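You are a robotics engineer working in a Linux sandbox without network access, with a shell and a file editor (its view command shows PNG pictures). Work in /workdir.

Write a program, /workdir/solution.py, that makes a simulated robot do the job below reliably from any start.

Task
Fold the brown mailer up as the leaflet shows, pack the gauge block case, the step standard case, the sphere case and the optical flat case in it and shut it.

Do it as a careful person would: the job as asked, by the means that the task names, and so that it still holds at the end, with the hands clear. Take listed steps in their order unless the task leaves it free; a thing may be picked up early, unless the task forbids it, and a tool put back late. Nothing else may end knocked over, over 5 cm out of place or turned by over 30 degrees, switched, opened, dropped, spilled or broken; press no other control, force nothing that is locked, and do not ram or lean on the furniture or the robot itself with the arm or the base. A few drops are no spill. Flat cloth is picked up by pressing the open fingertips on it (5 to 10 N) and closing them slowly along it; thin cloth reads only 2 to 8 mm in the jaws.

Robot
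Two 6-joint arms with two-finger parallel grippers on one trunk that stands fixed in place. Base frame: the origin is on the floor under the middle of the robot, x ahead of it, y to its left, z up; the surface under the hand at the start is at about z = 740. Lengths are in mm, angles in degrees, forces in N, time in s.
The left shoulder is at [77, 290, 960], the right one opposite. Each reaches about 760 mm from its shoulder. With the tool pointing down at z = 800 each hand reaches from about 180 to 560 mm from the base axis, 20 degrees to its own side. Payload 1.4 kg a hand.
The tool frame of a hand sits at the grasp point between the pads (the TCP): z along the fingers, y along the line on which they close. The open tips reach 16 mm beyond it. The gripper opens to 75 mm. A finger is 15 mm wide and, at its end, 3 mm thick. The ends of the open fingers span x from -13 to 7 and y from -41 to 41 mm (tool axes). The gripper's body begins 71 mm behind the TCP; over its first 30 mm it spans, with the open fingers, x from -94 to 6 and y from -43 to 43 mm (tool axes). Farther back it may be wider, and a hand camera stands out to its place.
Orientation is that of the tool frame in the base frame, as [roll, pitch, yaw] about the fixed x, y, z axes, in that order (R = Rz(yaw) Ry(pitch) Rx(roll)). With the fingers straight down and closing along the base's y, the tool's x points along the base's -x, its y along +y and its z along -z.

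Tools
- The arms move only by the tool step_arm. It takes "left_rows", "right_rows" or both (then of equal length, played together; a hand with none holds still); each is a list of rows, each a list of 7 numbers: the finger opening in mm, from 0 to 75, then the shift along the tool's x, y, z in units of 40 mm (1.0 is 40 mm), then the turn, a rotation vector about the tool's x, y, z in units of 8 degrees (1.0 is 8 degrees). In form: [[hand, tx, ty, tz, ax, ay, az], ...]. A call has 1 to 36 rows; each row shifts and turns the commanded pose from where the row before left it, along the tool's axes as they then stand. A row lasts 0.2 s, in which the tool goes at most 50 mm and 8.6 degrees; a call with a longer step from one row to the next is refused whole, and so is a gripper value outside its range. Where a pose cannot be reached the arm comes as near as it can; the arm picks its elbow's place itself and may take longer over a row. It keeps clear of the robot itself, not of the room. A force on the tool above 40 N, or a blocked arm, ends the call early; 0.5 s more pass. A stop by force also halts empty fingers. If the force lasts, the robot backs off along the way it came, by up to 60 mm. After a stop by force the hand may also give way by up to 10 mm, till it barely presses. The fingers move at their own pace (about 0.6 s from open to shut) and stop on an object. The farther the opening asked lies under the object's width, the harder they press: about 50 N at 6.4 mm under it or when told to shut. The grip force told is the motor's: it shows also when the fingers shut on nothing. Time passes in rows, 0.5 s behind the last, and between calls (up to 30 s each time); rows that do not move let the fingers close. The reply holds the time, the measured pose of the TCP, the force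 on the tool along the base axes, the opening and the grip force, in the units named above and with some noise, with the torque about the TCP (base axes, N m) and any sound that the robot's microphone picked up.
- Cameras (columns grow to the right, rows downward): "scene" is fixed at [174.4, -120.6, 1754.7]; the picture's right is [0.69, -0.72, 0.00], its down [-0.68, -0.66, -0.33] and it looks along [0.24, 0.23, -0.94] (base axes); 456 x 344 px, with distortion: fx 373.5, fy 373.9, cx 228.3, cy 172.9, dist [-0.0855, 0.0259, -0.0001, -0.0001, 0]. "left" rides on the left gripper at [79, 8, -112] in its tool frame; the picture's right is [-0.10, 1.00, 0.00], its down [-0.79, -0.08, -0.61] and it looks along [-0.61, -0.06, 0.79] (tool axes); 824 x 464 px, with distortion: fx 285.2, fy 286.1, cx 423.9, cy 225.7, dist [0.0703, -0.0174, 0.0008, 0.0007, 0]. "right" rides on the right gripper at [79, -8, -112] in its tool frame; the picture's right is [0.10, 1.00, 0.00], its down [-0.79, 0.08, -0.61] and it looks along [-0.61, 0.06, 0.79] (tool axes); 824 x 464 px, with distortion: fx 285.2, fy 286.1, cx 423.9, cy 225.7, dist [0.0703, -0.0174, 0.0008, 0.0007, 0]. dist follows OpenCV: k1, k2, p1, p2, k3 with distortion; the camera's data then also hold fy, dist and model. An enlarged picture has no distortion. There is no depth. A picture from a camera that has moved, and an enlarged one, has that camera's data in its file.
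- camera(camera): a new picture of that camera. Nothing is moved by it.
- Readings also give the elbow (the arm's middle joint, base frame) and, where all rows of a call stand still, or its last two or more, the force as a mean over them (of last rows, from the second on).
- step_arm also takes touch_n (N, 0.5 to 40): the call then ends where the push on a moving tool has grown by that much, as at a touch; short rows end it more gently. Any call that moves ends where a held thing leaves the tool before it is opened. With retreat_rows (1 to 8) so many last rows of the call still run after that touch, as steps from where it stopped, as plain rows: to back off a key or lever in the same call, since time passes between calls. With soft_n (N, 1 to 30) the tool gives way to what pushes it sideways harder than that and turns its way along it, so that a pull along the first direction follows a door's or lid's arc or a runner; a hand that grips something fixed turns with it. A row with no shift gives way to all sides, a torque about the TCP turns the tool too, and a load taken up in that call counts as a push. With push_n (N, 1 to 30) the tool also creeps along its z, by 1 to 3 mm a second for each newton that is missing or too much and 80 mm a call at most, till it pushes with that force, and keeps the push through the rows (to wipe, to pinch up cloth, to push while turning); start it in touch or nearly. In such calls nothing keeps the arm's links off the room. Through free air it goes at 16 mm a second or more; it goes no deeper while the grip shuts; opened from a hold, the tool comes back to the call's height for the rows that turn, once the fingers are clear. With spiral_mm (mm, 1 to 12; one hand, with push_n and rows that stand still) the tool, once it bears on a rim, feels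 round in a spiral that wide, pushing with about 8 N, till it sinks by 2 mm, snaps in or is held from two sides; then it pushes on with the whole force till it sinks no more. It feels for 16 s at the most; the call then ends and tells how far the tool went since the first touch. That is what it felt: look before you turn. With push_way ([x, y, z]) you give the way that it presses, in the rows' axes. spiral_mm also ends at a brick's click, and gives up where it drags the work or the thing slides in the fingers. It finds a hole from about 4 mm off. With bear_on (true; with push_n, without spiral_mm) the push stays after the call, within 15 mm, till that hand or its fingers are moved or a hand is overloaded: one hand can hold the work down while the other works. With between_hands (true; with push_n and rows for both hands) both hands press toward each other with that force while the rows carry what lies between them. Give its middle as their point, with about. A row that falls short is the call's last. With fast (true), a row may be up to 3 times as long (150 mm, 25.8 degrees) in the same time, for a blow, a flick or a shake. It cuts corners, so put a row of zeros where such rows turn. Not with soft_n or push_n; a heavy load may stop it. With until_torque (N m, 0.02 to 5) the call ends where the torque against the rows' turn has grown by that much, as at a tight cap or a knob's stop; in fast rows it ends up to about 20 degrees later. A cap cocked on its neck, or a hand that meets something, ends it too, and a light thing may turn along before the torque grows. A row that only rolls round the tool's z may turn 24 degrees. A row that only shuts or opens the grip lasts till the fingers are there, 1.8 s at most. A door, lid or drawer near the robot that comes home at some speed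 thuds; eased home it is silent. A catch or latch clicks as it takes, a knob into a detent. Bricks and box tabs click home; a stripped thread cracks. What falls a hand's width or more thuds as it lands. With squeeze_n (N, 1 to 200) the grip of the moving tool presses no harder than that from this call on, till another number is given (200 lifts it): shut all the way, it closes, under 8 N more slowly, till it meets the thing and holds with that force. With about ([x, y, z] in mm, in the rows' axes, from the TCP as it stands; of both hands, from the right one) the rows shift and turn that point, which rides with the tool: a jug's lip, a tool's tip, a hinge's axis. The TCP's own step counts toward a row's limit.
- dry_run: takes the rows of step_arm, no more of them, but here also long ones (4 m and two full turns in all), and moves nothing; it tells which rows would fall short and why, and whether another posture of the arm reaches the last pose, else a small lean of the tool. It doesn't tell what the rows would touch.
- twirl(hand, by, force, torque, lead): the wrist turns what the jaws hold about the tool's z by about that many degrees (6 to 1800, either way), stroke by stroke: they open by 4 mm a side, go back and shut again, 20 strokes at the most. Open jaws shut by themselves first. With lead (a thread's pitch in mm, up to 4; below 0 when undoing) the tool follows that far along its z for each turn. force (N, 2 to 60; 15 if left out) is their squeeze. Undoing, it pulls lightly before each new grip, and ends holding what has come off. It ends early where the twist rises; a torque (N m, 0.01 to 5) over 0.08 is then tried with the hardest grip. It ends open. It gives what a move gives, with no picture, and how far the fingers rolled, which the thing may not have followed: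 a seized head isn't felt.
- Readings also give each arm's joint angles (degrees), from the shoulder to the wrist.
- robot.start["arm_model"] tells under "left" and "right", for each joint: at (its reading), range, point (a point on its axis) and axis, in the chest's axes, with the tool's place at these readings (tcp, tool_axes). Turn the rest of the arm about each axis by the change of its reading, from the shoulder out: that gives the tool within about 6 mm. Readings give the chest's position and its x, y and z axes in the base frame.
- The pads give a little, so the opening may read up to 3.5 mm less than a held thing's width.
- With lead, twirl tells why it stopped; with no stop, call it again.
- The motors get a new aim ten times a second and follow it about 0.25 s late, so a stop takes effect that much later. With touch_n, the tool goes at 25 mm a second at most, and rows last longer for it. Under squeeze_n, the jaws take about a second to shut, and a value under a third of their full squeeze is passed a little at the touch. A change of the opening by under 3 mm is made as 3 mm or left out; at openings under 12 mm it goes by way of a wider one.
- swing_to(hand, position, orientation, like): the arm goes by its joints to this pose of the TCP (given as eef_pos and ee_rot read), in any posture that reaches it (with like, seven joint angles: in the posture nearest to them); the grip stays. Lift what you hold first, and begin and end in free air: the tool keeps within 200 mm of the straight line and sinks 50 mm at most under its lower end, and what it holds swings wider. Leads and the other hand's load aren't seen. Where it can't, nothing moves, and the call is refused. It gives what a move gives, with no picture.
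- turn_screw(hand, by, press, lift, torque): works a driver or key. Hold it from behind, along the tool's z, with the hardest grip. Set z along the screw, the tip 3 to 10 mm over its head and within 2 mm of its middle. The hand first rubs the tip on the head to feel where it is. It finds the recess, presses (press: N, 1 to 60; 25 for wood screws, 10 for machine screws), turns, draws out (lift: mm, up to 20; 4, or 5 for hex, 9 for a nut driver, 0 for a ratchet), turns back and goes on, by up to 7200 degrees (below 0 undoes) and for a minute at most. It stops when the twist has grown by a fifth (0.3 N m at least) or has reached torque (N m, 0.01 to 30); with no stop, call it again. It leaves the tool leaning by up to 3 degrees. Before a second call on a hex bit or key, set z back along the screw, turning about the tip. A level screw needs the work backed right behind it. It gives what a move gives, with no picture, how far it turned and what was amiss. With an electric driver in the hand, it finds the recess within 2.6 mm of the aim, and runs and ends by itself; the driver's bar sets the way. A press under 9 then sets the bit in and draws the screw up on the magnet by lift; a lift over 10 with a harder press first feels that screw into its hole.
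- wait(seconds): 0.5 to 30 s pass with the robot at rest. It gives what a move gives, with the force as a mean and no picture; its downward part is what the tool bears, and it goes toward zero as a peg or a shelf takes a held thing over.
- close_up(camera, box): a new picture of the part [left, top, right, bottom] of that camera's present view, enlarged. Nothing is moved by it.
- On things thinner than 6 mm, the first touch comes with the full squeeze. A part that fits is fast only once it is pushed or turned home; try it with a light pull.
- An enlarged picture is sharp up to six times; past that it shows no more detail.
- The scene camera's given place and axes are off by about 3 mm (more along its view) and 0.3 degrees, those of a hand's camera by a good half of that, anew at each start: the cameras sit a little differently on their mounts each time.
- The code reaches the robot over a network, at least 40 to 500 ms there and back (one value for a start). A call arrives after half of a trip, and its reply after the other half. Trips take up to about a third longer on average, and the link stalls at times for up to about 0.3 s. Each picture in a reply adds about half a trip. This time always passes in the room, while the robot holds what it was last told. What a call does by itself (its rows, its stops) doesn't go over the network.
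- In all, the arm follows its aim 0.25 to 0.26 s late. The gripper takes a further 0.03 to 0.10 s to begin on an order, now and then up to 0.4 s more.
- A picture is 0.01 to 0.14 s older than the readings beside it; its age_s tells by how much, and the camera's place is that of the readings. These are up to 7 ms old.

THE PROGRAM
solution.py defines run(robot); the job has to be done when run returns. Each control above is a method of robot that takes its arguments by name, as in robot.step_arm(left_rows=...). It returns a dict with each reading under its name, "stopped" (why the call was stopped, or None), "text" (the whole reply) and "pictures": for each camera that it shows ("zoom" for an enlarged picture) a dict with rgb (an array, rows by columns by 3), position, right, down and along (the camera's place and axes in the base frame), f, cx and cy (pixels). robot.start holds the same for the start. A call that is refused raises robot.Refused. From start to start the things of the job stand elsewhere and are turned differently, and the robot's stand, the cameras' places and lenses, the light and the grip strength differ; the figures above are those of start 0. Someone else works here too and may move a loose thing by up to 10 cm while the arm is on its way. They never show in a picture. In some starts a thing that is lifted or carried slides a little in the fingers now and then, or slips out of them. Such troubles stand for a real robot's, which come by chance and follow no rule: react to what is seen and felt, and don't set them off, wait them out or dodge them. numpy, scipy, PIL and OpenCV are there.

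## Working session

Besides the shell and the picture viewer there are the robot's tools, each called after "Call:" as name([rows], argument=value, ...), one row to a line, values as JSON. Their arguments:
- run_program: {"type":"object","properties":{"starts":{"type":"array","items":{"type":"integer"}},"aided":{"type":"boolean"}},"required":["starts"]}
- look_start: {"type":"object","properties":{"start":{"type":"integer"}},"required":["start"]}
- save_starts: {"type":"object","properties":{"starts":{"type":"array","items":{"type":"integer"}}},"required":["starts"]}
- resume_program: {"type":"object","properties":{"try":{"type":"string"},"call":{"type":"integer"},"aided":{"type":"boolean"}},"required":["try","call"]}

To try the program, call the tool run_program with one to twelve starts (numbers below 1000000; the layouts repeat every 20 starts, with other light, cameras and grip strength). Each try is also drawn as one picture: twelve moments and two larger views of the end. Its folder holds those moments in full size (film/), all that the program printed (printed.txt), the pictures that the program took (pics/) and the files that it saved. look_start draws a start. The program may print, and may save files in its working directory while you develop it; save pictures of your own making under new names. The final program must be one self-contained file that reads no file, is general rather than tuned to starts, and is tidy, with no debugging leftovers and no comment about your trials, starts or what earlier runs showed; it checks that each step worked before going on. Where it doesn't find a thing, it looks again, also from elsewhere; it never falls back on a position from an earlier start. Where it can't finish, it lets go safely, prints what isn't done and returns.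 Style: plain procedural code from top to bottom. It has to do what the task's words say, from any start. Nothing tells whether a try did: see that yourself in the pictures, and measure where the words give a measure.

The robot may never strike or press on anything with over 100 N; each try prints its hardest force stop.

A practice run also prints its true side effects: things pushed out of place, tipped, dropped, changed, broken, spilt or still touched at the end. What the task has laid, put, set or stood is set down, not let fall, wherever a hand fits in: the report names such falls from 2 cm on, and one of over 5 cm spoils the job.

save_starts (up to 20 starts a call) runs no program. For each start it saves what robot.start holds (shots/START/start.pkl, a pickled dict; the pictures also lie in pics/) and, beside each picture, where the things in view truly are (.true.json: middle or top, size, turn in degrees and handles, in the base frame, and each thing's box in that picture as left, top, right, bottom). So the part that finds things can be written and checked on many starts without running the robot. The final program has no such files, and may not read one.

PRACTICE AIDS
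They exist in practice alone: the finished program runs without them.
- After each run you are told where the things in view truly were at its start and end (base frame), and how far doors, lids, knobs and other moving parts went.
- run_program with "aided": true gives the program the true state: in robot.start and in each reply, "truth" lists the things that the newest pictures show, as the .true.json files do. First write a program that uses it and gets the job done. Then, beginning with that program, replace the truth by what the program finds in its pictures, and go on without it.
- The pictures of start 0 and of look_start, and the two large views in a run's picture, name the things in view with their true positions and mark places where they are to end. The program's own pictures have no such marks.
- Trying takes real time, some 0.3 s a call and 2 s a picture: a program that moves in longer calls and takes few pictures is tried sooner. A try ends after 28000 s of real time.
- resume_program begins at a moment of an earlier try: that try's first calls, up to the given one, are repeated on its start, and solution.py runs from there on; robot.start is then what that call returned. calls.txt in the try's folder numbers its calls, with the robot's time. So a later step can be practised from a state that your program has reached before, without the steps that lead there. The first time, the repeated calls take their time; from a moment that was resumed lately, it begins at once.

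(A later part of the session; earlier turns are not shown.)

```bash
cd /workdir; cat dev/p1.py
```

```text
"""Folds the brown mailer, packs the four cases in it and shuts it.

Frames: the world is the base frame with the table top at z = TABLE. The mailer's frame lies on the table under the
middle of its floor: u runs toward the lid, v to the left and w up. Lengths are in mm and angles in degrees.
"""
from types import SimpleNamespace

import cv2
import numpy as np
from scipy.optimize import least_squares
from scipy.spatial.transform import Rotation

TABLE = 740.0
HANDS = ('left', 'right')
SIGN = {'left': 1, 'right': -1}
OTHER = {'left': 'right', 'right': 'left'}
UP = np.array([0.0, 0.0, 1.0])

job = SimpleNamespace()


class Unfinished(Exception):
    """A step did not work, and the job cannot go on."""


# ---------------------------------------------------------------- poses

def unit(v):
    v = np.asarray(v, float)
    return v / np.linalg.norm(v)


def pose(p, R=np.eye(3)):
    T = np.eye(4)
    T[:3, :3], T[:3, 3] = R, p
    return T


def invert(T):
    return pose(-T[:3, :3].T @ T[:3, 3], T[:3, :3].T)


def turn(axis, degrees):
    x, y, z = axis
    c, s = np.cos(np.radians(degrees)), np.sin(np.radians(degrees))
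    k = 1 - c
    return np.array([[c + x * x * k, x * y * k - z * s, x * z * k + y * s],
                     [y * x * k + z * s, c + y * y * k, y * z * k - x * s],
                     [z * x * k - y * s, z * y * k + x * s, c + z * z * k]])


def turn_of(vector):
    """The rotation of a rotation vector in degrees."""
    return cv2.Rodrigues(np.radians(np.asarray(vector, float)))[0]


def vector_of(R):
    return np.degrees(Rotation.from_matrix(R).as_rotvec())


def carry(T, X):
    return np.asarray(X, float) @ T[:3, :3].T + T[:3, 3]


def nudge(T, d):
    """T shifted and turned a little along its own axes."""
    return T @ pose(d[:3], turn_of(d[3:]))


def blend(A, B, s):
    return pose(A[:3, 3] * (1 - s) + B[:3, 3] * s, A[:3, :3] @ turn_of(vector_of(A[:3, :3].T @ B[:3, :3]) * s))


def apart(A, B):
    return np.linalg.norm(A[:3, 3] - B[:3, 3]), np.linalg.norm(vector_of(A[:3, :3].T @ B[:3, :3]))


def on_table(x, y, yaw):
    return pose([x, y, TABLE], turn(UP, yaw))


def attitude(yaw=0.0, pitch=0.0, roll=0.0):
    """Fingers down; pitch points them away from the camera's side, roll toward the tool's +y."""
    return turn(UP, yaw) @ turn((1, 0, 0), roll) @ turn((0, 1, 0), -pitch) @ np.diag([-1.0, 1.0, -1.0])


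def tool_at(place, R, point=(0, 0, 16)):
    """The tool pose that puts a point of the tool at a place."""
    return pose(np.asarray(place, float) - R @ np.asarray(point, float), R)


# ---------------------------------------------------------------- arms

JOINTS = [0, 1, 3, 4, 5, 6]
STIFFNESS = np.radians([80.0, 80.0, 80.0, 10.0, 10.0, 10.0])     # N m a degree
FRICTION_LAG = np.array([0.1, 0.32, 0.19, 0.15, 0.25, 0.2])      # degrees
# The ways in which an arm differs from its readings: joint zeros, tool mount, base mount and sag under its weight.
USUAL_ERRORS = np.r_[np.zeros(16), 1.3, 0.0, 0.067, 0.0, 0.5, 0.72]
ERROR_SPREAD = np.r_[1, 1, 1, 2, 2, 2, 2, 2, 2, 0.4, 0.4, 1, 5, 5, 3, 0.5, 0.7, 1.2, 0.015, 0.02, 0.12, 0.15]


def make_arm(start, hand):
    model, chest = start['arm_model'][hand], np.array(start['chest position'])
    U, _, V = np.linalg.svd(np.array(model['tool_axes']).T)
    arm = SimpleNamespace(
        at=np.array(model['at'])[JOINTS], limits=np.array(model['range'])[JOINTS],
        points=np.array(model['point'])[JOINTS] + chest, axes=np.array([unit(model['axis'][j]) for j in JOINTS]),
        tool=pose(np.array(model['tcp']) + chest, U @ V), errors=USUAL_ERRORS.copy(), bias=np.zeros(6),
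        lag=np.zeros(6), fix=np.eye(4), grip=start[hand + '_opening'], command=read_pose(start, hand),
        load=np.zeros(6), flex=np.zeros(6), views=[], adrift=False)
    arm.q = solve(arm, arm.command, arm.at)[0]
    arm.aim = true_pose(arm, arm.q)
    return arm


def read_pose(reply, hand):
    return pose(reply[hand + '_eef_pos'], Rotation.from_euler('xyz', reply[hand + '_ee_rot'], degrees=True).as_matrix())


def chain(arm, q):
    """The tool's pose as the motors tell it, with every joint's axis and a point on it."""
    R, p, axes, points = np.eye(3), np.zeros(3), [], []
    for axis, point, angle in zip(arm.axes, arm.points, q - arm.at):
        axes.append(R @ axis)
        points.append(R @ point + p)
        Q = turn(axis, angle)
        R, p = R @ Q, p + R @ (point - Q @ point)
    return pose(p, R) @ arm.tool, np.array(axes), np.array(points)


def jacobian(axes, points, place):
    return np.vstack([np.cross(axes, place - points).T, axes.T])


def weight_torques(arm, q):
    T, axes, points = chain(arm, q)
    centres = np.array([points[0], points[1:3].mean(0), points[2:4].mean(0), points[4], points[5],
                        carry(T, [-44, 0, -85])])
    masses = np.array([0, 1.2, 1.0, 0.45, 0.35, 0.7])
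    beyond = np.cumsum(masses[::-1])[::-1, None]
    levers = np.cumsum((centres * masses[:, None])[::-1], 0)[::-1] - points * beyond
    return (levers[:, 0] * axes[:, 1] - levers[:, 1] * axes[:, 0]) * 0.00981


def true_pose(arm, q, errors=None, torques=None):
    """Where the tool truly is at these joint readings."""
    e = arm.errors if errors is None else errors
    torques = weight_torques(arm, q) if torques is None else torques
    T = nudge(chain(arm, q + e[:6] + np.r_[0, e[18:22], 0] * torques)[0], e[6:12])
    middle = pose([400, 0, TABLE])
    return invert(nudge(middle, e[12:18]) @ invert(middle)) @ T


def solve(arm, T, q):
    """Joint readings for a pose as the motors tell it, and how far they fall short."""
    scale = np.array([1, 1, 1, 150, 150, 150.0])
    for _ in range(40):
        F, axes, points = chain(arm, q)
        miss = np.r_[T[:3, 3] - F[:3, 3], np.radians(vector_of(T[:3, :3] @ F[:3, :3].T))] * scale
        if np.abs(miss).max() < 0.03:
            break
        J = jacobian(axes, points, F[:3, 3]) * scale[:, None]
        step = np.degrees(np.linalg.solve(J.T @ J + 25 * np.eye(6), J.T @ miss))
        q = np.clip(q + step * min(1, 25 / np.abs(step).max()), *arm.limits.T)
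    return q, np.linalg.norm(miss)


def solve_true(arm, T, q):
    """Joint readings at which the tool truly lies at T, and how far they fall short."""
    goal = invert(arm.fix) @ T
    for _ in range(3):
        before = q
        q, short = solve(arm, goal @ invert(true_pose(arm, q)) @ chain(arm, q)[0], q)
        if np.abs(q - before).max() < 3:
            break
    return q, short


def room_in_joints(hand, T):
    """How many degrees the joints have left at a pose; below zero where it is out of reach."""
    arm = job.arms[hand]
    q, short = solve_true(arm, T, np.array([25.0, 45, 80, 45, 90, 0]))
    return -short if short > 0.5 else min((q - arm.limits[:, 0]).min(), (arm.limits[:, 1] - q).min(), q[2] - 12)


def ease(hand, T):
    """How well a pose suits the arm: the room in its joints, or less where the hand comes near the trunk."""
    return min(room_in_joints(hand, T), (carry(T, [(98, 0, -121), (-44, 0, -230)])[:, 0].min() - 140) / 3)


def joints_now(hand):
    return solve(job.arms[hand], read_pose(job.reply, hand), np.array(job.reply[hand + '_joint angles'])[JOINTS])[0]


def where(hand):
    arm = job.arms[hand]
    return arm.fix @ true_pose(arm, joints_now(hand) - arm.flex)


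def command_for(arm, T, load):
    """Moves the arm's plan on to T. Gives the pose to command so that it gets there, pressing with the load."""
    q = solve_true(arm, T, arm.q)[0]
    arm.lag = np.clip(arm.lag + (q - arm.q) / 0.5, -1, 1)
    arm.q, arm.aim = q, T
    _, axes, points = chain(arm, q)
    push = jacobian(axes, points, carry(T, load[3:]))[:3].T @ load[:3] / 1000
    arm.flex = push * np.r_[0, arm.errors[18:22], 0]
    return chain(arm, np.clip(q + arm.bias + arm.lag * FRICTION_LAG + push / STIFFNESS + arm.flex, *arm.limits.T))[0]


def row_between(A, B, grip):
    D = invert(A) @ B
    return [float(x) for x in np.r_[grip, D[:3, 3] / 40, vector_of(D[:3, :3]) / 8]]


def move(ways, step=30.0, **options):
    """Takes each hand through its list of stops, together. A stop is a pose, or a pose with a force and the point of
    the tool that is to exert it. Tells whether the hands got through without being stopped."""
    ways = {hand: way if isinstance(way, list) else [way] for hand, way in ways.items()}
    commands = {hand: [job.arms[hand].command] for hand in ways}
    for i in range(max(map(len, ways.values()))):
        legs = {}
        for hand, way in ways.items():
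            arm, stop = job.arms[hand], way[min(i, len(way) - 1)]
            T, load = (stop[0], np.r_[stop[1], stop[2]]) if isinstance(stop, tuple) else (stop, np.r_[0, 0, 0, arm.load[3:]])
            legs[hand] = arm.aim, T, np.r_[arm.load[:3], arm.load[3:] if arm.load[:3].any() else load[3:]], load
            arm.load = load
        count = 1
        for A, B, before, after in legs.values():
            far, turned = apart(A, B)
            count = max(count, int(np.ceil(max(far / step, turned / min(6.5, step / 2), np.linalg.norm(after[:3] - before[:3]) / min(5, step / 3)))))
        for hand, (A, B, before, after) in legs.items():
            for s in np.arange(1, count + 1) / count:
                commands[hand].append(command_for(job.arms[hand], blend(A, B, s), before + (after - before) * s))
    return play(commands, **options)


def play(commands, **options):
    """Sends the commanded poses as rows, cut to the length that a row may have."""
    hands = list(commands)
    poses = [[commands[hand][0] for hand in hands]]
    for i in range(1, len(commands[hands[0]])):
        pairs = [commands[hand][i - 1:i + 1] for hand in hands]
        count = int(max(max(apart(A, B)[0] / 48, apart(A, B)[1] / 8.3) for A, B in pairs)) + 1
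        poses += [[blend(A, B, s) for A, B in pairs] for s in np.arange(1, count + 1) / count]
    for first in range(0, len(poses) - 1, 36):
        part = poses[first:first + 37]
        rows = {hand + '_rows': [row_between(a[k], b[k], job.arms[hand].grip) for a, b in zip(part, part[1:])]
                for k, hand in enumerate(hands)}
        job.reply = job.robot.step_arm(**rows, **options)
        for k, hand in enumerate(hands):
            job.arms[hand].command = part[-1][k]
        if job.reply['stopped'] or any('out of reach' in key for key in job.reply):
            for hand in HANDS if job.reply['stopped'] else hands:
                arm = job.arms[hand]
                arm.load, arm.flex, arm.adrift = np.zeros(6), np.zeros(6), True
                arm.command, arm.q, arm.aim = read_pose(job.reply, hand), joints_now(hand), where(hand)
            return False
    return True


def settle(*hands, within=1.0):
    """Works off what hands in free air lag behind their aims."""
    for _ in range(3):
        off = [hand for hand in hands if apart(where(hand), job.arms[hand].aim)[0] > within]
        if not off:
            break
        for hand in off:
            arm = job.arms[hand]
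            miss = arm.q + arm.flex - joints_now(hand)
            arm.bias = np.clip(arm.bias + 0.8 * miss, -1.2, 1.2)
            arm.lag = np.where(np.abs(miss) > 0.08, np.sign(miss), arm.lag)
        move({hand: job.arms[hand].aim for hand in off})


def set_grip(hand, opening, **options):
    arm = job.arms[hand]
    arm.grip = opening
    return play({hand: [arm.command, arm.command]}, **options)


def resync(hand):
    """After a stop the commanded pose is known only roughly: commands it anew, in free air."""
    arm = job.arms[hand]
    if arm.adrift:
        try:
            angles = Rotation.from_matrix(arm.command[:3, :3]).as_euler('xyz', degrees=True)
            job.reply = job.robot.swing_to(hand=hand, position=arm.command[:3, 3].tolist(), orientation=angles.tolist(),
                                           like=job.reply[hand + '_joint angles'])
            arm.adrift, arm.bias = False, np.zeros(6)
        except job.robot.Refused:
            pass
```

```bash
cd /workdir; cat dev/p2.py
```

```text
# ---------------------------------------------------------------- the mailer's shape

THICK = 3.0


def both_sides(half):
    return half + [(u, -v) for u, v in half[::-1]]


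def make_panels():
    """For each panel: its parent, a point of its crease, the way out from the crease and its outline in the blank."""
    panels = {
        'floor': (None, (0, 0), (1, 0), both_sides([(-54, 88.2), (54, 88.2)])),
        'front': ('floor', (-54, 0), (-1, 0),
                  both_sides([(-100.3, 0.1), (-102.3, 6.3), (-106, 9.8), (-111.1, 11.2), (-111.1, 85), (-54, 85)])),
        'back': ('floor', (54, 0), (1, 0), both_sides([(54, 85), (112.2, 85)])),
        'lid': ('back', (112, 0), (1, 0), both_sides([(112.2, 77.3), (216.7, 77.3)])),
        'tuck': ('lid', (216.5, 0), (1, 0),
                 both_sides([(216.7, 72), (246, 72), (254.4, 70.3), (261.7, 65.4), (266.3, 58.4), (268.1, 50)]))}
    ear = [(57.3, 85), (57.3, 129.9), (61.3, 134), (93.4, 134), (107.5, 109.5), (109.2, 85)]
    paired = {
        'front ear': ('front', 85, [(-u, v) for u, v in ear]),
        'back ear': ('back', 85, ear),
        'outer': ('floor', 88.2, [(-53.8, 88.2), (-55.1, 95), (-55, 146.3), (55, 146.3), (55.1, 95), (53.8, 88.2)]),
        'top': ('outer', 146.3, [(-51, 146.3), (-50.5, 153), (50.5, 153), (51, 146.3)]),
        'inner': ('top', 153, [(-50.5, 153), (-47.7, 208), (-39, 208), (-36.6, 210.6), (-19.8, 210.6), (-17.3, 208),
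                               (17.3, 208), (19.8, 210.6), (36.6, 210.6), (39, 208), (47.7, 208), (50.5, 153)]),
        'wing': ('lid', 77, [(115.1, 77.3), (115.9, 84.5), (119.5, 92.7), (125.3, 100.5), (134.4, 109.2),
                             (147.5, 118.6), (159, 125.3), (192.5, 125.3), (209.9, 77.3)])}
    for side, s in SIGN.items():
        for name, (parent, v, outline) in paired.items():
            panels[side + ' ' + name] = (parent if parent in panels else side + ' ' + parent, (0, s * v), (0, s),
                                         [(a, s * b) for a, b in outline])
    return panels


def make_rim():
    """Points along the rim of every panel: their places, the rim's direction there and the panel's number."""
    places, ways, owners = [], [], []
    for k, name in enumerate(NAMES):
        corners = np.array(PANELS[name][3], float)
        for a, b in zip(corners, np.roll(corners, -1, 0)):
            count = int(np.linalg.norm(b - a) / 5)
            for s in (np.arange(count) + 0.5) / max(count, 1):
                places.append([*(a + (b - a) * s), 0])
                ways.append([*unit(b - a), 0])
                owners.append(k)
    return np.array(places), np.array(ways), np.array(owners)


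def make_outline(name):
    corners = np.array(PANELS[name][3], float)
    return np.vstack([np.linspace(a, b, max(1, int(np.linalg.norm(b - a) / 15)), endpoint=False)
                      for a, b in zip(corners, np.roll(corners, -1, 0))])


PANELS = make_panels()
NAMES = list(PANELS)
RIM, RIM_WAY, RIM_OWNER = make_rim()
OUTLINES = [make_outline(name) for name in NAMES]


def panel_frames(angles):
    """Where each panel's flat coordinates go, in the mailer's frame, at these crease angles."""
    frames = {'floor': np.eye(4)}
    for name in NAMES[1:]:
        parent, crease, out, _ = PANELS[name]
        R, c = turn((out[1], -out[0], 0), angles.get(name, 0.0)), np.array([*crease, THICK / 2])
        frames[name] = frames[parent] @ pose(c - R @ c, R)
    return frames


# ---------------------------------------------------------------- pictures

def camera_pose(picture):
    U, _, V = np.linalg.svd(np.array([picture['right'], picture['down'], picture['along']], float).T)
    return pose(picture['position'], U @ V)


def to_pixels(picture, X):
    """Pixels of points given in the camera's frame."""
    depth = np.maximum(X[..., 2], 1e-3)
    x, y = X[..., 0] / depth, X[..., 1] / depth
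    if 'dist' in picture:
        k1, k2, p1, p2, _ = picture['dist']
        r2 = np.minimum(x * x + y * y, 3.5)
        g = 1 + k1 * r2 + k2 * r2 * r2
        x, y = x * g + 2 * p1 * x * y + p2 * (r2 + 2 * x * x), y * g + p1 * (r2 + 2 * y * y) + 2 * p2 * x * y
    return np.clip(np.stack([picture['f'] * x + picture['cx'], picture.get('fy', picture['f']) * y + picture['cy']], -1),
                   -5000, 5000)


def sample(image, pixels):
    return cv2.remap(image, pixels[..., 0].astype(np.float32), pixels[..., 1].astype(np.float32), cv2.INTER_LINEAR,
                     borderMode=cv2.BORDER_REPLICATE)


def make_view(picture, C):
    """A picture with its camera's pose and its colours, taken against those of the table top."""
    image = cv2.GaussianBlur(picture['rgb'].astype(np.float32), (0, 0), 0.8) + 2
    logs = np.log(image)
    warm, green, light = logs[..., 0] - logs[..., 2], logs[..., 1] - (logs[..., 0] + logs[..., 2]) / 2, image.mean(2)
    bright = light > 0.6 * np.percentile(light, 85)
    table = bright & (warm < np.percentile(warm[bright], 15) + 0.12)
    warm, green, light = warm - np.median(warm[table]), green - np.median(green[table]), light / np.median(light[table])
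    card = (warm > 0.42) & (warm < 1.05) & (green > -0.12) & (green < 0.16)
    return SimpleNamespace(picture=picture, C=C, warm=warm, green=green, light=light, card=card.astype(np.float32),
                           bare=((warm < 0.3) & (light > 0.5)).astype(np.float32))


def look(camera):
    picture = job.robot.camera(camera=camera)['pictures'][camera]
    if camera == 'scene':
        return make_view(picture, camera_pose(picture))
    mount = invert(read_pose(job.reply, camera)) @ camera_pose(picture)
    view = make_view(picture, where(camera) @ mount)
    view.hand, view.mount, view.q = camera, mount, joints_now(camera)
    return view


def silhouette(picture, frames):
    """The rim points on the mailer's outline, for panel frames in the camera's frame: their flat places, panels,
    pixels and outward normals."""
    rows, columns = picture['rgb'].shape[:2]
    mask = np.zeros((rows, columns), np.uint8)
    for T, outline in zip(frames, OUTLINES):
        for w in (0, THICK / 2, THICK):
            X = carry(T, np.c_[outline, np.full(len(outline), w)])
            if (X[:, 2] > 10).sum() > 2:
                cv2.fillPoly(mask, [np.round(to_pixels(picture, X[X[:, 2] > 10]) * 8).astype(np.int32)], 1, shift=3)
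    middle = RIM + [0, 0, THICK / 2]
    X = placed(frames, middle, RIM_OWNER)
    pixels = to_pixels(picture, X)
    along = to_pixels(picture, placed(frames, middle + RIM_WAY, RIM_OWNER)) - pixels
    size = np.linalg.norm(along, axis=1)
    normals = np.c_[along[:, 1], -along[:, 0]] / np.maximum(size, 1e-6)[:, None]
    ok = ((X[:, 2] > 30) & (np.hypot(X[:, 0], X[:, 1]) < 1.7 * X[:, 2]) & (pixels > 5).all(1)
          & (pixels < [columns - 6, rows - 6]).all(1) & (size > 0.25 * picture['f'] / np.maximum(X[:, 2], 1)))
    rise = ((to_pixels(picture, placed(frames, RIM + [0, 0, THICK], RIM_OWNER)) - pixels) * normals).sum(1)
    ahead, behind = [sample(mask, (pixels + s * (np.abs(rise) + 2.5)[:, None] * normals)[None])[0] for s in (1, -1)]
    ok &= ahead != behind
    outward = np.where(ahead < behind, 1, -1)
    places = np.c_[RIM[:, :2], np.where(rise * outward > 0, THICK, 0)]
    return (places[ok], RIM_OWNER[ok], to_pixels(picture, placed(frames, places, RIM_OWNER))[ok],
            (normals * outward[:, None])[ok])


def placed(frames, places, owners):
    return np.einsum('nij,nj->ni', frames[owners, :3, :3], places) + frames[owners, :3, 3]


def find_edges(view, pixels, normals, reach):
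    """How far along each normal the card gives way to a lit background, and whether it does."""
    s = np.arange(-reach - 3, reach + 3.01, 0.5)
    line = pixels[:, None] + s[None, :, None] * normals[:, None]
    warm, light, green = sample(view.warm, line), sample(view.light, line), sample(view.green, line)
    inside, outside, slope, s = warm[:, :-12], warm[:, 12:], warm[:, 4:-8] - warm[:, 8:-4], s[6:-6]
    ok = (inside > 0.35) & (outside < 0.3) & (inside - outside > 0.3) & (light[:, 12:] > 0.5) & (green[:, :-12] > -0.12)
    k = np.clip(np.argmax(np.where(ok, slope * (1 - 0.4 * np.abs(s) / reach), -1), 1), 1, len(s) - 2)
    i = np.arange(len(pixels))
    a, b, c = slope[i, k - 1], slope[i, k], slope[i, k + 1]
    return s[k] + 0.5 * np.clip(0.5 * (a - c) / np.minimum(a - 2 * b + c, -1e-4), -1, 1), ok[i, k] & (b > 0.15)


def frames_in(C, M, angles):
    return invert(C) @ M @ np.array(list(panel_frames(angles).values()))


def place_camera(view, M):
    """The camera's pose as the outline of the flat blank at M shows it, or None."""
    picture, C = view.picture, view.C
    _, _, pixels, normals = silhouette(picture, frames_in(C, M, {}))
    if len(pixels) < 60:
        return None
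    steps = np.arange(-48, 49, 3.0)
    shifts = np.stack(np.meshgrid(steps, steps), -1).reshape(-1, 1, 2)
    score = (sample(cv2.GaussianBlur(view.card, (0, 0), 3), pixels - 6 * normals + shifts)
             * sample(cv2.GaussianBlur(view.bare, (0, 0), 3), pixels + 6 * normals + shifts)).sum(1)
    dx, dy = np.degrees(shifts[np.argmax(score), 0] / picture['f']) * 0.85
    C = nudge(C, np.array([0, 0, 0, dy, -dx, 0]))
    for reach in (16, 12, 8, 6, 4, 3):
        places, owners, pixels, normals = silhouette(picture, frames_in(C, M, {}))
        if len(pixels) < 60:
            return None
        off, ok = find_edges(view, pixels, normals, reach)
        X, normals, goal = carry(M, places[ok]), normals[ok], ((pixels * normals).sum(1) + off)[ok]
        for _ in range(3):
            misses = np.array([(to_pixels(picture, carry(invert(nudge(C, d)), X)) * normals).sum(1) - goal
                               for d in np.vstack([np.zeros(6), np.eye(6) * 0.01])])
            J, weight = (misses[1:] - misses[0]).T / 0.01, 1 / (1 + (misses[0] * 4 / reach) ** 2)
            C = nudge(C, -np.linalg.solve(J.T @ (J * weight[:, None]) + np.eye(6) * reach * 0.02, J.T @ (weight * misses[0])))
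    good = np.abs(misses[0]) < 1
    return C if good.sum() > 70 and good.mean() > 0.75 else None


def search_blank(views):
    """The pose at which the flat blank best explains the card and the bare table in the views."""
    cell, half = 4.0, 80
    xs, ys = np.arange(-150, 1100, cell), np.arange(-700, 800, cell)
    ground = np.stack([*np.meshgrid(xs, ys, indexing='ij'), np.full((len(xs), len(ys)), TABLE)], -1)
    seen = np.zeros(ground.shape[:2], np.float32)
    for view, trust in views:
        X = carry(invert(view.C), ground)
        pixels = to_pixels(view.picture, X)
        inside = (X[..., 2] > 50) & (pixels > 0).all(-1) & (pixels < view.card.shape[::-1]).all(-1)
        seen += trust * inside * sample(view.card - view.bare * (view.warm < 0.15), pixels)
    best = (-np.inf, None)
    for yaw in range(-70, 71, 2):
        shape = np.zeros((2 * half + 1, 2 * half + 1), np.uint8)
        for outline in OUTLINES:
            corners = (outline @ turn(UP, yaw)[:2, :2].T / cell + half)[:, ::-1]
            cv2.fillPoly(shape, [np.round(corners * 8).astype(np.int32)], 1, shift=3)
        pattern = 2.0 * shape - cv2.dilate(shape, np.ones((11, 11), np.uint8))
        _, score, _, (j, i) = cv2.minMaxLoc(cv2.matchTemplate(seen, pattern.astype(np.float32), cv2.TM_CCORR))
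        best = max(best, (score, on_table(xs[i + half], ys[j + half], yaw)), key=lambda b: b[0])
    return best[1]


# ---------------------------------------------------------------- calibration

def parked(hand):
    return pose([270, SIGN[hand] * 370, 1000], attitude())


def fit_errors(arm):
    """Fits the arm's errors to the poses that its camera saw. Gives each view's miss in mm."""
    torques = [weight_torques(arm, q) for q, _ in arm.views]

    def misses(x):
        errors = USUAL_ERRORS + x * ERROR_SPREAD
        offs = [invert(true_pose(arm, q, errors, t)) @ T for (q, T), t in zip(arm.views, torques)]
        return np.concatenate([np.r_[D[:3, 3] / 0.7, cv2.Rodrigues(D[:3, :3])[0].ravel() * 400] for D in offs] + [x * 0.5])

    found = least_squares(misses, (arm.errors - USUAL_ERRORS) / ERROR_SPREAD, loss='soft_l1', f_scale=2.0, max_nfev=6,
                          diff_step=1e-3)
    arm.errors = USUAL_ERRORS + found.x * ERROR_SPREAD
    return np.linalg.norm(found.fun[:-len(found.x)].reshape(-1, 6)[:, :3], axis=1) * 0.7


def calibrate(hand):
    """Looks at the flat blank from the postures that the job uses, and learns where the hand truly is."""
    arm, s = job.arms[hand], SIGN[hand]
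    stops = [(-20, 110, 170, 0, 10, 0), (-60, 170, 90, 10, 0, -20), (0, 170, 80, -60, 10, 0), (70, 120, 100, -100, 25, 0),
             (130, 60, 130, -70, 10, 15), (40, 0, 90, -30, 0, 20), (-30, -40, 110, -10, 25, -15), (-80, 10, 80, 20, 20, 0),
             (-60, 60, 70, -80, 30, -15), (0, 90, 70, -90, 0, 15)]
    for u, v, w, yaw, pitch, roll in stops:
        T = job.M @ tool_at([u, s * v, w], attitude(s * yaw, pitch, s * roll))
        if room_in_joints(hand, T) < 3:
            continue
        move({hand: [T, T]}, step=40)
        view = look(hand)
        C = place_camera(view, job.M)
        if C is not None:
            arm.views.append((view.q, C @ invert(view.mount)))
            if len(arm.views) == 1:
                fit_errors(arm)
                arm.aim = true_pose(arm, arm.q)
    if len(arm.views) < 5:
        return False
    misses = fit_errors(arm)
    arm.aim = true_pose(arm, arm.q)
    move({hand: [pose(arm.aim[:3, 3] + 100 * UP, arm.aim[:3, :3]), parked(hand)]}, step=40)
    print(hand, 'misses', misses.round(1), 'errors', arm.errors.round(1))
    return np.sort(misses)[-2] < 3


def begin(robot):
    job.robot, job.reply = robot, robot.start
    job.arms = {hand: make_arm(robot.start, hand) for hand in HANDS}
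    job.angles = {}


def find_blank():
    for hand in HANDS:
        job.arms[hand].grip = 0
    first = [(make_view(p, camera_pose(p)), 1.0 if name == 'scene' else 0.3) for name, p in job.robot.start['pictures'].items()]
    move({hand: parked(hand) for hand in HANDS}, step=40)
    job.M = search_blank(first + [(look('scene'), 1.0)])
    for hand in HANDS:
        calibrate(hand)
```

```bash
cd /workdir; cat dev/p4.py; cat dev/dbg.py; cat dev/r.sh; cat dev/e24.py; cat dev/e19.py; cat dev/e21.py
```

```text
# ---------------------------------------------------------------- folding

TIP, HEEL = (0, 0, 16), (5, 0, 16)


def cs(degrees):
    return np.cos(np.radians(degrees)), np.sin(np.radians(degrees))


def at(hand, place, yaw=0, pitch=0, roll=0, point=TIP, force=None):
    """A stop in the mailer's frame. It is told as for the left hand, and mirrored for the right one."""
    s = SIGN[hand]
    mirror = np.array([1.0, s, 1.0])
    T = job.M @ tool_at(place * mirror, attitude(s * yaw, pitch, s * roll), point * mirror)
    return T if force is None else (T, job.M[:3, :3] @ (force * mirror), point * mirror)


def ready(hand):
    return at(hand, (-40, 200, 130), -70, 20)


def hold(hand, u, v, yaw=-80, pitch=25, roll=0, force=20, brace=0):
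    """Pins the card to the table with the fingertips."""
    move({hand: [at(hand, (u, v, w), yaw, pitch, roll, HEEL) for w in (90, 30, 14)]})
    settle(hand, within=2)
    move({hand: [at(hand, (u, v, 3), yaw, pitch, roll, HEEL, (0, 0, -f)) for f in (0, 2)]}, step=3)
    move({hand: at(hand, (u, v, 3), yaw, pitch, roll, HEEL, (0, -brace, -force))}, step=12)


def lift(*hands, by=100):
    """Takes the load off the hands and raises them."""
    aims = {hand: job.arms[hand].aim for hand in hands}
    move({hand: [T, pose(T[:3, 3] + by * UP, T[:3, :3])] for hand, T in aims.items()})


def stand_by(*hands):
    move({hand: ready(hand) for hand in hands}, step=40)
    for hand in hands:
        resync(hand)


def hold_floor(hand, force, brace=0):
    job.arms[hand].grip = 0
    hold(hand, -14, 33, 0, 27, -15, force, brace)


def drag(goal):
    """Slides the mailer toward a pose on the table, with two fingertips on one of its side flaps."""
    seats = [(hand, v, yaw) for hand in HANDS for v, yaw in ((180, -90), (178, -60), (172, -30))]
    shift = goal @ invert(job.M)
    hand, v, yaw = max(seats, key=lambda s: min(ease(s[0], D @ at(s[0], (0, s[1], 3), s[2], 22)) for D in (np.eye(4), shift)))
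    job.arms[hand].grip = 70
    hold(hand, 0, v, yaw, 22, force=10)
    aim = job.arms[hand].aim
    pull = 3 * unit((shift @ aim - aim)[:3, 3] + 1e-6)
    seat = invert(job.M) @ aim
    move({hand: [(blend(job.M, goal, s) @ seat, pull * (s < 1) - 10 * UP, HEEL) for s in (0, 0.3, 0.6, 0.9, 1, 1)]}, step=15)
    job.M = goal
    lift(hand)


def pry(hand, u, edge, crease, angles, pitch=0):
    """Pushes the outer pad against the card's edge and lifts it by friction, round a crease that runs along u."""
    job.arms[hand].grip = 75
    pad = (pitch / 5, 37.5, 16)
    spot = lambda v, w, force=None: at(hand, (u, v, w), 0, pitch * (1 + min(w, 40) / 50), -10, pad, force)
    move({hand: [spot(edge + 12, 120), spot(edge + 6, 25), spot(edge + 6, 10)]})
    settle(hand); show('settled', hand, pad)
    move({hand: [spot(edge + 6, 0), spot(edge + 6, 0, (0, 0, -4))]}, step=3); show('landed', hand, pad)
    way = [spot(edge, 0, (0, -f, -4)) for f in (2, 4, 6, 8, 8, 8)]
    for angle in angles:
        c, s = cs(angle)
        way.append(spot(crease + (edge - crease) * c, (edge - crease) * s, (0, -5 * c - s, c - 5 * s)))
    move({hand: way})
    job.robot.wait(seconds=5)


def on_ear(wall, angle, ear, slant, camera, press=None):
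    """The stop at which the left fingers lie in the plane of a wall's left ear, slanted toward the wall's crease.
    The camera is on the crease's side (1) or on the far side (-1)."""
    out, (c, s) = PANELS[wall][2][0], cs(slant)
    x, z = camera * np.array([-out * c, s, 0]), np.array([-out * s, -c, 0])
    radius = 35 if slant * camera > 0 else 25
    frame = job.M @ panel_frames({wall: angle, f'left {wall} ear': ear})[f'left {wall} ear']
    T = frame @ tool_at((out * (54 + radius), 110, THICK / 2), np.c_[x, np.cross(z, x), z])
    return T if press is None else (T, -press * UP, carry(invert(T) @ job.M, (out * 50, 80, 0)))


def beside(T, v, w):
    return pose(T[:3, 3] + job.M[:3, :3] @ (0, v, w), T[:3, :3])


def grip_ear(T, dip):
    """Scoops an ear up with the lower finger and takes it by its faces. Tells whether the ear is in the jaws."""
    job.arms['left'].grip = 36
    move({'left': [blend(beside(T, 50, 70), ready('left'), 0.25), beside(T, 45, 8 - dip)]})
    settle('left')
    move({'left': [beside(T, 38, -dip), beside(T, 6, -dip), beside(T, 0, 1), beside(T, 0, 1)]}, step=10)
    set_grip('left', 0)
    return job.reply['left_opening'] > 1.2


def let_go_ear():
    T = job.arms['left'].aim
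    move({'left': T})
    set_grip('left', 30)
    move({'left': [beside(T, 40, 8), blend(beside(T, 60, 70), ready('left'), 0.25)]})


def behind_ear(hand, wall, angle, ear, push=True):
    """The stop at which the fingertips bear on the outer face of an ear."""
    out = PANELS[wall][2][0]
    frame = panel_frames({wall: angle, f'left {wall} ear': ear})[f'left {wall} ear']
    radius, height, pitch, roll = [np.interp(ear, (0, 45, 90, 160), values) for values in
                                   ((40, 38, 35, 34), (31, 26, 18, 14), (56, 56, 50, 45), (-20, 5, 12, 22))]
    force = frame[:3, 2] * (0.4 + ear / 200) if push else None
    return at(hand, carry(frame, (out * (54 + height), 85 + radius, -3.5)), -90, pitch, out * roll, TIP, force)


def fold_ear(hand, wall, angle):
    job.arms[hand].grip = 0
    first = behind_ear(hand, wall, angle, -18, False)
    side = job.M[:3, 1] * SIGN[hand]
    above = blend(pose(first[:3, 3] + 50 * side + 70 * UP, first[:3, :3]), ready(hand), 0.25)
    move({hand: [above, pose(first[:3, 3] + 30 * side + 8 * UP, first[:3, :3]), first]})
    move({hand: [behind_ear(hand, wall, angle, ear) for ear in (0, 22, 45, 67, 90, 110, 130, 155, 155)]}, step=15); show('ear', hand); angles()
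    job.robot.wait(seconds=10)
    move({hand: [behind_ear(hand, wall, angle, ear, ear > 120) for ear in (150, 130, 110, 90, 70)]}, step=20)
    last = job.arms[hand].aim
    move({hand: pose(last[:3, 3] + 50 * side + 70 * UP, last[:3, :3])})


def nudge_front(hand):
    """Pushes the front wall upright from outside, so that its crease comes to rest as far forward as it can."""
    spot = lambda u, w, force=None: at(hand, (u, 55, w), -35, 35, 0, TIP, force)
    job.arms[hand].grip = 0
    move({hand: [spot(-95, 110), spot(-90, 38)]})
    move({hand: [spot(-70, 38, (0.5, 0, 0)), spot(-61, 38, (1.5, 0, 0)), spot(-61, 38, (1.5, 0, 0))]}, step=10); show('nudge', hand); angles()
    move({hand: [spot(-90, 38), spot(-95, 110)]})


def nudge_back(hand, angle):
    """Pulls the back wall upright by the lid's far end."""
    spot = lambda u, v, w=183: at(hand, (u, v, w), -90, 55)
    lean = 54 + 185 / np.tan(np.radians(angle))
    job.arms[hand].grip = 75
    move({hand: [spot(lean - 20, 170, 200), spot(lean, 110), spot(lean, 50)]})
    move({hand: [spot(-15, 50), spot(-15, 50)]}, step=20); show('pull', hand); angles()
    move({hand: [spot(62, 50), spot(62, 110), spot(30, 170, 200)]})


def raise_wall(wall):
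    out = PANELS[wall][2][0]
    low, swung = ((0, 1), 54) if wall == 'back' else ((30, -1), 62)
    hold('right', out * 77, 70)
    pry('left', out * 77, 134, 85, (5, 10, 15, 22, 30, 40, 50, 55)); angles('pried')
    move({'left': at('left', (out * 77, 150, 60), 0, 0, -10, (0, 37.5, 16))}); angles('released')
    if not grip_ear(on_ear(wall, 0, 52, *low), 3): show('grip', 'left'); raise Unfinished('ear')
    lift('right')
    stand_by('right')
    move({'left': [on_ear(wall, angle, 52, *low, 5) for angle in (0, 10, 20, 30, 40, 50, swung, swung)]}); angles('up')
    job.robot.wait(seconds=10)
    move({'left': [on_ear(wall, angle, 42, *low, 3) for angle in (45, 35, 30)]})
    let_go_ear(); look('left'); angles('s1')
    job.M = true_M()
    rest = truth()[wall]['now'] if wall in truth() else 30
    grip = on_ear(wall, rest, 35, 28, 1)
    stand_by('left')
    if not grip_ear(grip, 0): show('grip', 'left'); raise Unfinished('ear 2')
    swing = lambda angles: [on_ear(wall, angle, np.interp(angle, (rest, 90, 150), (35, 0, -14)), 28, 1,
                                   np.interp(angle, (21, 150), (5, 8))) for angle in angles]
    move({'left': swing((rest, 45, 70, 90, 110, 130, 143, 143))}); show('over', 'left'); angles()
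    job.robot.wait(seconds=10)
    move({'left': swing((130, 110, 100, 92))})
    let_go_ear(); look('left'); angles('s2')


def by_side(hand, v, w, roll, inward=0, down=0):
    """The stop at which the outer fingertip works on a side flap."""
    return at(hand, (-12, v, w), 0, 27, roll, (3, job.arms[hand].grip / 2, 16), (0, -inward, -down))


def round_side(hand, angle, radius, roll, radial=0, along=0):
    c, s = cs(angle)
    return by_side(hand, 88.2 + radius * c, 1.5 + radius * s, roll, radial * c + along * s, radial * s - along * c)


def fold_side(hand):
    def go(*stops, step=8, **options):
        move({hand: list(stops)}, step=step, **options); show('', hand, (3, job.arms[hand].grip / 2, 16)); angles(only=hand)

    pry(hand, -8, 208, 150, (5, 10, 15, 22, 30, 45, 60, 75, 90), 15)
    go(*[by_side(hand, *s) for s in ((185, 75, -10), (218, 60, -20), (215, 12, -25))], step=20)
    go(*[by_side(hand, *s) for s in ((190, 14, -25, 1.5), (168, 30, -25, 2), (149, 34, -25, 3), (150, 30, -10, 3, 1),
                                     (150, 19, -10, 4, 2))], step=10)
    go(by_side(hand, 135, 17, -10, 8, 3))
    job.robot.wait(seconds=3)
    go(*[by_side(hand, *s) for s in ((153, 14, -10), (152, 1, -10, 1, 2), (149, 1, -10, 5, 1))])
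    go(*[round_side(hand, a, 60, roll, 5, 1.8) for a, roll in
         ((0, -10), (8, -12), (16, -16), (25, -22), (35, -30), (50, -42), (65, -50), (78, -55))], step=12)
    job.robot.wait(seconds=3)
    go(round_side(hand, 55, 62, -55), round_side(hand, 35, 72, -55), by_side(hand, 150, 20, -55), by_side(hand, 128, 20, -55), step=15)
    go(*[round_side(hand, a, 45, -55, 0, 2.2) for a in (45, 60, 78)], step=12)
    for job.arms[hand].grip in (55, 38):
        go(round_side(hand, 76, 44, -50, 0, 2))
    go(by_side(hand, 89.7, 45, -45, 2))
    job.arms[hand].grip = 28
    go(*[by_side(hand, *s) for s in ((89.7, 45, -42, 2), (89.7, 38, -35, 2, 3), (89.7, 28, -20, 2, 6), (89.7, 16, 0, 2.5, 5))])
    job.arms[hand].grip = 0
    pinch = lambda down: [at(hand, (-10, 84.5, 17), 0, 27, 0, (3, 0, 16), (0, 0, -down))] * 5
    go(*pinch(0), squeeze_n=10)
    go(*pinch(0), squeeze_n=40)
    go(*pinch(0), squeeze_n=9)
    go(*pinch(18), squeeze_n=9)
    go(*pinch(0), squeeze_n=200)
    set_grip(hand, 30)
    lift(hand)


# ================= development helpers
import pickle, base64, time, zlib
np.set_printoptions(precision=1, suppress=True, linewidth=200)
SHORT={'front wall':'front','back wall':'back','outer wall':'outer','inner wall':'inner','wall top':'top','lid wing':'wing','tuck flap':'tuck','lid flap':'tuck'}
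def truth():
    out={}
    for t in job.reply.get('truth',[]):
        n=t['name'].replace('brown mailer ','')
        for a,b in SHORT.items(): n=n.replace(a,b)
        out[n]=t
    return out
def abbr(k): return k if ' ' not in k else k[0].upper()+''.join(w[:2] if i<len(k.split())-2 else w[:3] for i,w in enumerate(k.split()[1:]))
def angles(tag='',only=None):
    pickle.dump((job.robot.count,{k:v for k,v in vars(job).items() if k not in ('robot','reply','views')}),open('ck_%d.pkl'%job.robot.count,'wb'))
    t=truth(); m=t.get('brown mailer',{})
    print('  #%d'%job.robot.count,tag,m.get('centre'),m.get('yaw'),m.get('tilt') or '',' '.join('%s=%.0f'%(abbr(k),v['now']) for k,v in sorted(t.items()) if 'now' in v and abs(v['now'])>0.7 and not (only and k.startswith(OTHER[only]))))
def show(tag,hand,point=(0,0,16)):
    point=np.array(point)*(1,SIGN[hand],1)
    T=invert(job.M)@where(hand); A=invert(job.M)@job.arms[hand].aim
    print(tag,hand[0],carry(T,point),'err',carry(T,point)-carry(A,point),'a%.1f'%apart(T,A)[1],'F',-job.M[:3,:3].T@job.reply[hand+'_force'],'op',job.reply[hand+'_opening'],job.reply['stopped'] or '')
class Counting:
    def __init__(s,robot,count=0): s.robot=robot; s.start=robot.start; s.Refused=robot.Refused; s.count=count
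    def __getattr__(s,name):
        f=getattr(s.robot,name)
        def g(**k):
            s.count+=1; r=f(**k)
            if 'truth' in r and hasattr(job,'reply'): job.reply['truth']=r['truth']
            if r.get('stopped') and 'as was asked' not in r['stopped']: print('STOPPED',s.count,r['stopped'][:200])
            for key in r if not r.get('stopped') else ():
                if not ('joints allow' in key or 'times; it has' in key or 'mean force' in key or key in ('taken','stops so far','t','stopped','text','pictures','truth','chest position','chest axes') or key.split('_')[-1] in ('pos','rot','force','torque','opening','joint angles','elbow')): print('NOTE',s.count,key,':',str(r[key])[:260])
            return r
        return g
def checkpoint(name):
    state={k:v for k,v in vars(job).items() if k not in ('robot','reply')}
    pickle.dump((job.robot.count,state),open('ck_%s.pkl'%name,'wb')); print('checkpoint',name,'call',job.robot.count)
def restore(robot):
    count,state=pickle.loads(zlib.decompress(base64.b64decode(STATE)))
    vars(job).update(state); job.robot=Counting(robot,count); job.reply=robot.start
    for a in job.arms.values(): a.flex=getattr(a,'flex',np.zeros(6)); a.adrift=getattr(a,'adrift',False)
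def overlay(view,name,M=None,ang=None,C=None):
    im=(255*(view.picture['rgb']/255.)**0.6).astype(np.uint8).copy()
    for T,o in zip(frames_in(view.C if C is None else C,job.M if M is None else M,job.angles if ang is None else ang),OUTLINES):
        X=carry(T,np.c_[o,np.full(len(o),THICK/2)]); X=X[X[:,2]>10]
        if len(X)>2: cv2.polylines(im,[np.round(to_pixels(view.picture,X)*8).astype(np.int32)],True,(255,255,0),1,cv2.LINE_AA,shift=3)
    cv2.imwrite(name+'.png',im[...,::-1])
def at0(place,yaw=0,pitch=0,roll=0,point=(0,0,16),force=None):
    T=job.M@tool_at(place,attitude(yaw,pitch,roll),point)
    return T if force is None else (T,job.M[:3,:3]@np.asarray(force,float),np.asarray(point,float))
def true_M():
    m=truth()['brown mailer']; return on_table(m['centre'][0],m['centre'][1],m['yaw']+90)
#!/bin/bash
# r.sh RUN CALL exp  -> builds solution.py from the parts + dbg + experiment, with the state of that run's call
cd /workdir
P=$(ls dev/p[0-9].py)
if [ "$1" = "-" ]; then dev/mk.sh $P dev/dbg.py dev/$2.py; exit; fi
dev/mk.sh -c $(ls runs/$1_*/ck_$2.pkl | head -1) $P dev/dbg.py dev/$3.py
def run(robot):
    restore(robot)
    lift('right'); lift('left'); stand_by(*HANDS); look('scene')
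    job.M=true_M()
    hold_floor('right',20,3.5); angles('held')
    fold_side('left')
    lift('right'); stand_by(*HANDS); look('scene'); angles('sides')
def shift(x,y):
    for k in range(5):
        job.M=true_M(); goal=on_table(x,y,0)
        far,turned=apart(job.M,goal)
        if far<12 and turned<4 or k==4: break
        drag(blend(job.M,goal,1.2)); stand_by(*HANDS); look('scene'); angles('dragged')
def run(robot):
    restore(robot)
    look('scene'); job.M=true_M(); stand_by(*HANDS)
    shift(428,-35)
    raise_wall('front')
    stand_by(*HANDS)
    shift(390,0)
    for hand in HANDS:
        job.M=true_M()
        hold_floor(OTHER[hand],14)
        for wall in ('front','back'):
            fold_ear(hand,wall,82); look(hand); angles(wall)
        if hand=='right':
            for wall in ('back','front'): nudge_wall(hand,wall)
        lift(OTHER[hand]); stand_by(*HANDS); look('scene'); angles('ears')
def side(hand):
    pry(hand,-8,208,150,(5,10,15,22,30,45,60,75,90),15); look(hand); angles('pried')
    job.arms[hand].grip=55
    move({hand:[at(hand,(-8,190,90),0,15,-10,(3,37.5,16)),at(hand,(-8,235,90),0,22,0,(3,-29,16)),at(hand,(-8,222,12),0,22,0,(3,-29,16))]}); settle(hand); look(hand); angles('released')
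    move({hand:[over_side(hand,a,f,55) for a,f in ((0,60),(30,60),(60,65),(88,75),(92,95))]},step=15); show('up',hand,(3,-29,16)); angles()
    for f,op in ((110,50),(122,45),(134,38)):
        job.arms[hand].grip=op
        move({hand:over_side(hand,90,f,op)},step=8); show(str(f),hand,(3,-op/2-1.5,16)); angles()
    job.arms[hand].grip=0
    for v,w,F in ((74,34,5),(78,30,7),(82,27,9),(84,25,11),(84,22,14),(84,18,16)):
        move({hand:[at(hand,(-8,v,w),0,22,0,(3,0,16),(0,0,-F))]*3},step=8,squeeze_n=6); show(str((v,w)),hand,(3,0,16)); angles()
    job.robot.close_up(camera=hand,box=[280,0,560,260])
def run(robot):
    restore(robot)
    job.M=true_M()
    stand_by('right'); nudge_back('right',71); stand_by('right'); nudge_front('right'); stand_by('right'); look('right'); angles('nudged')
    T=job.arms['left'].aim; move({'left':(T,-20*UP,HEEL)},step=12)
    side('right')
```

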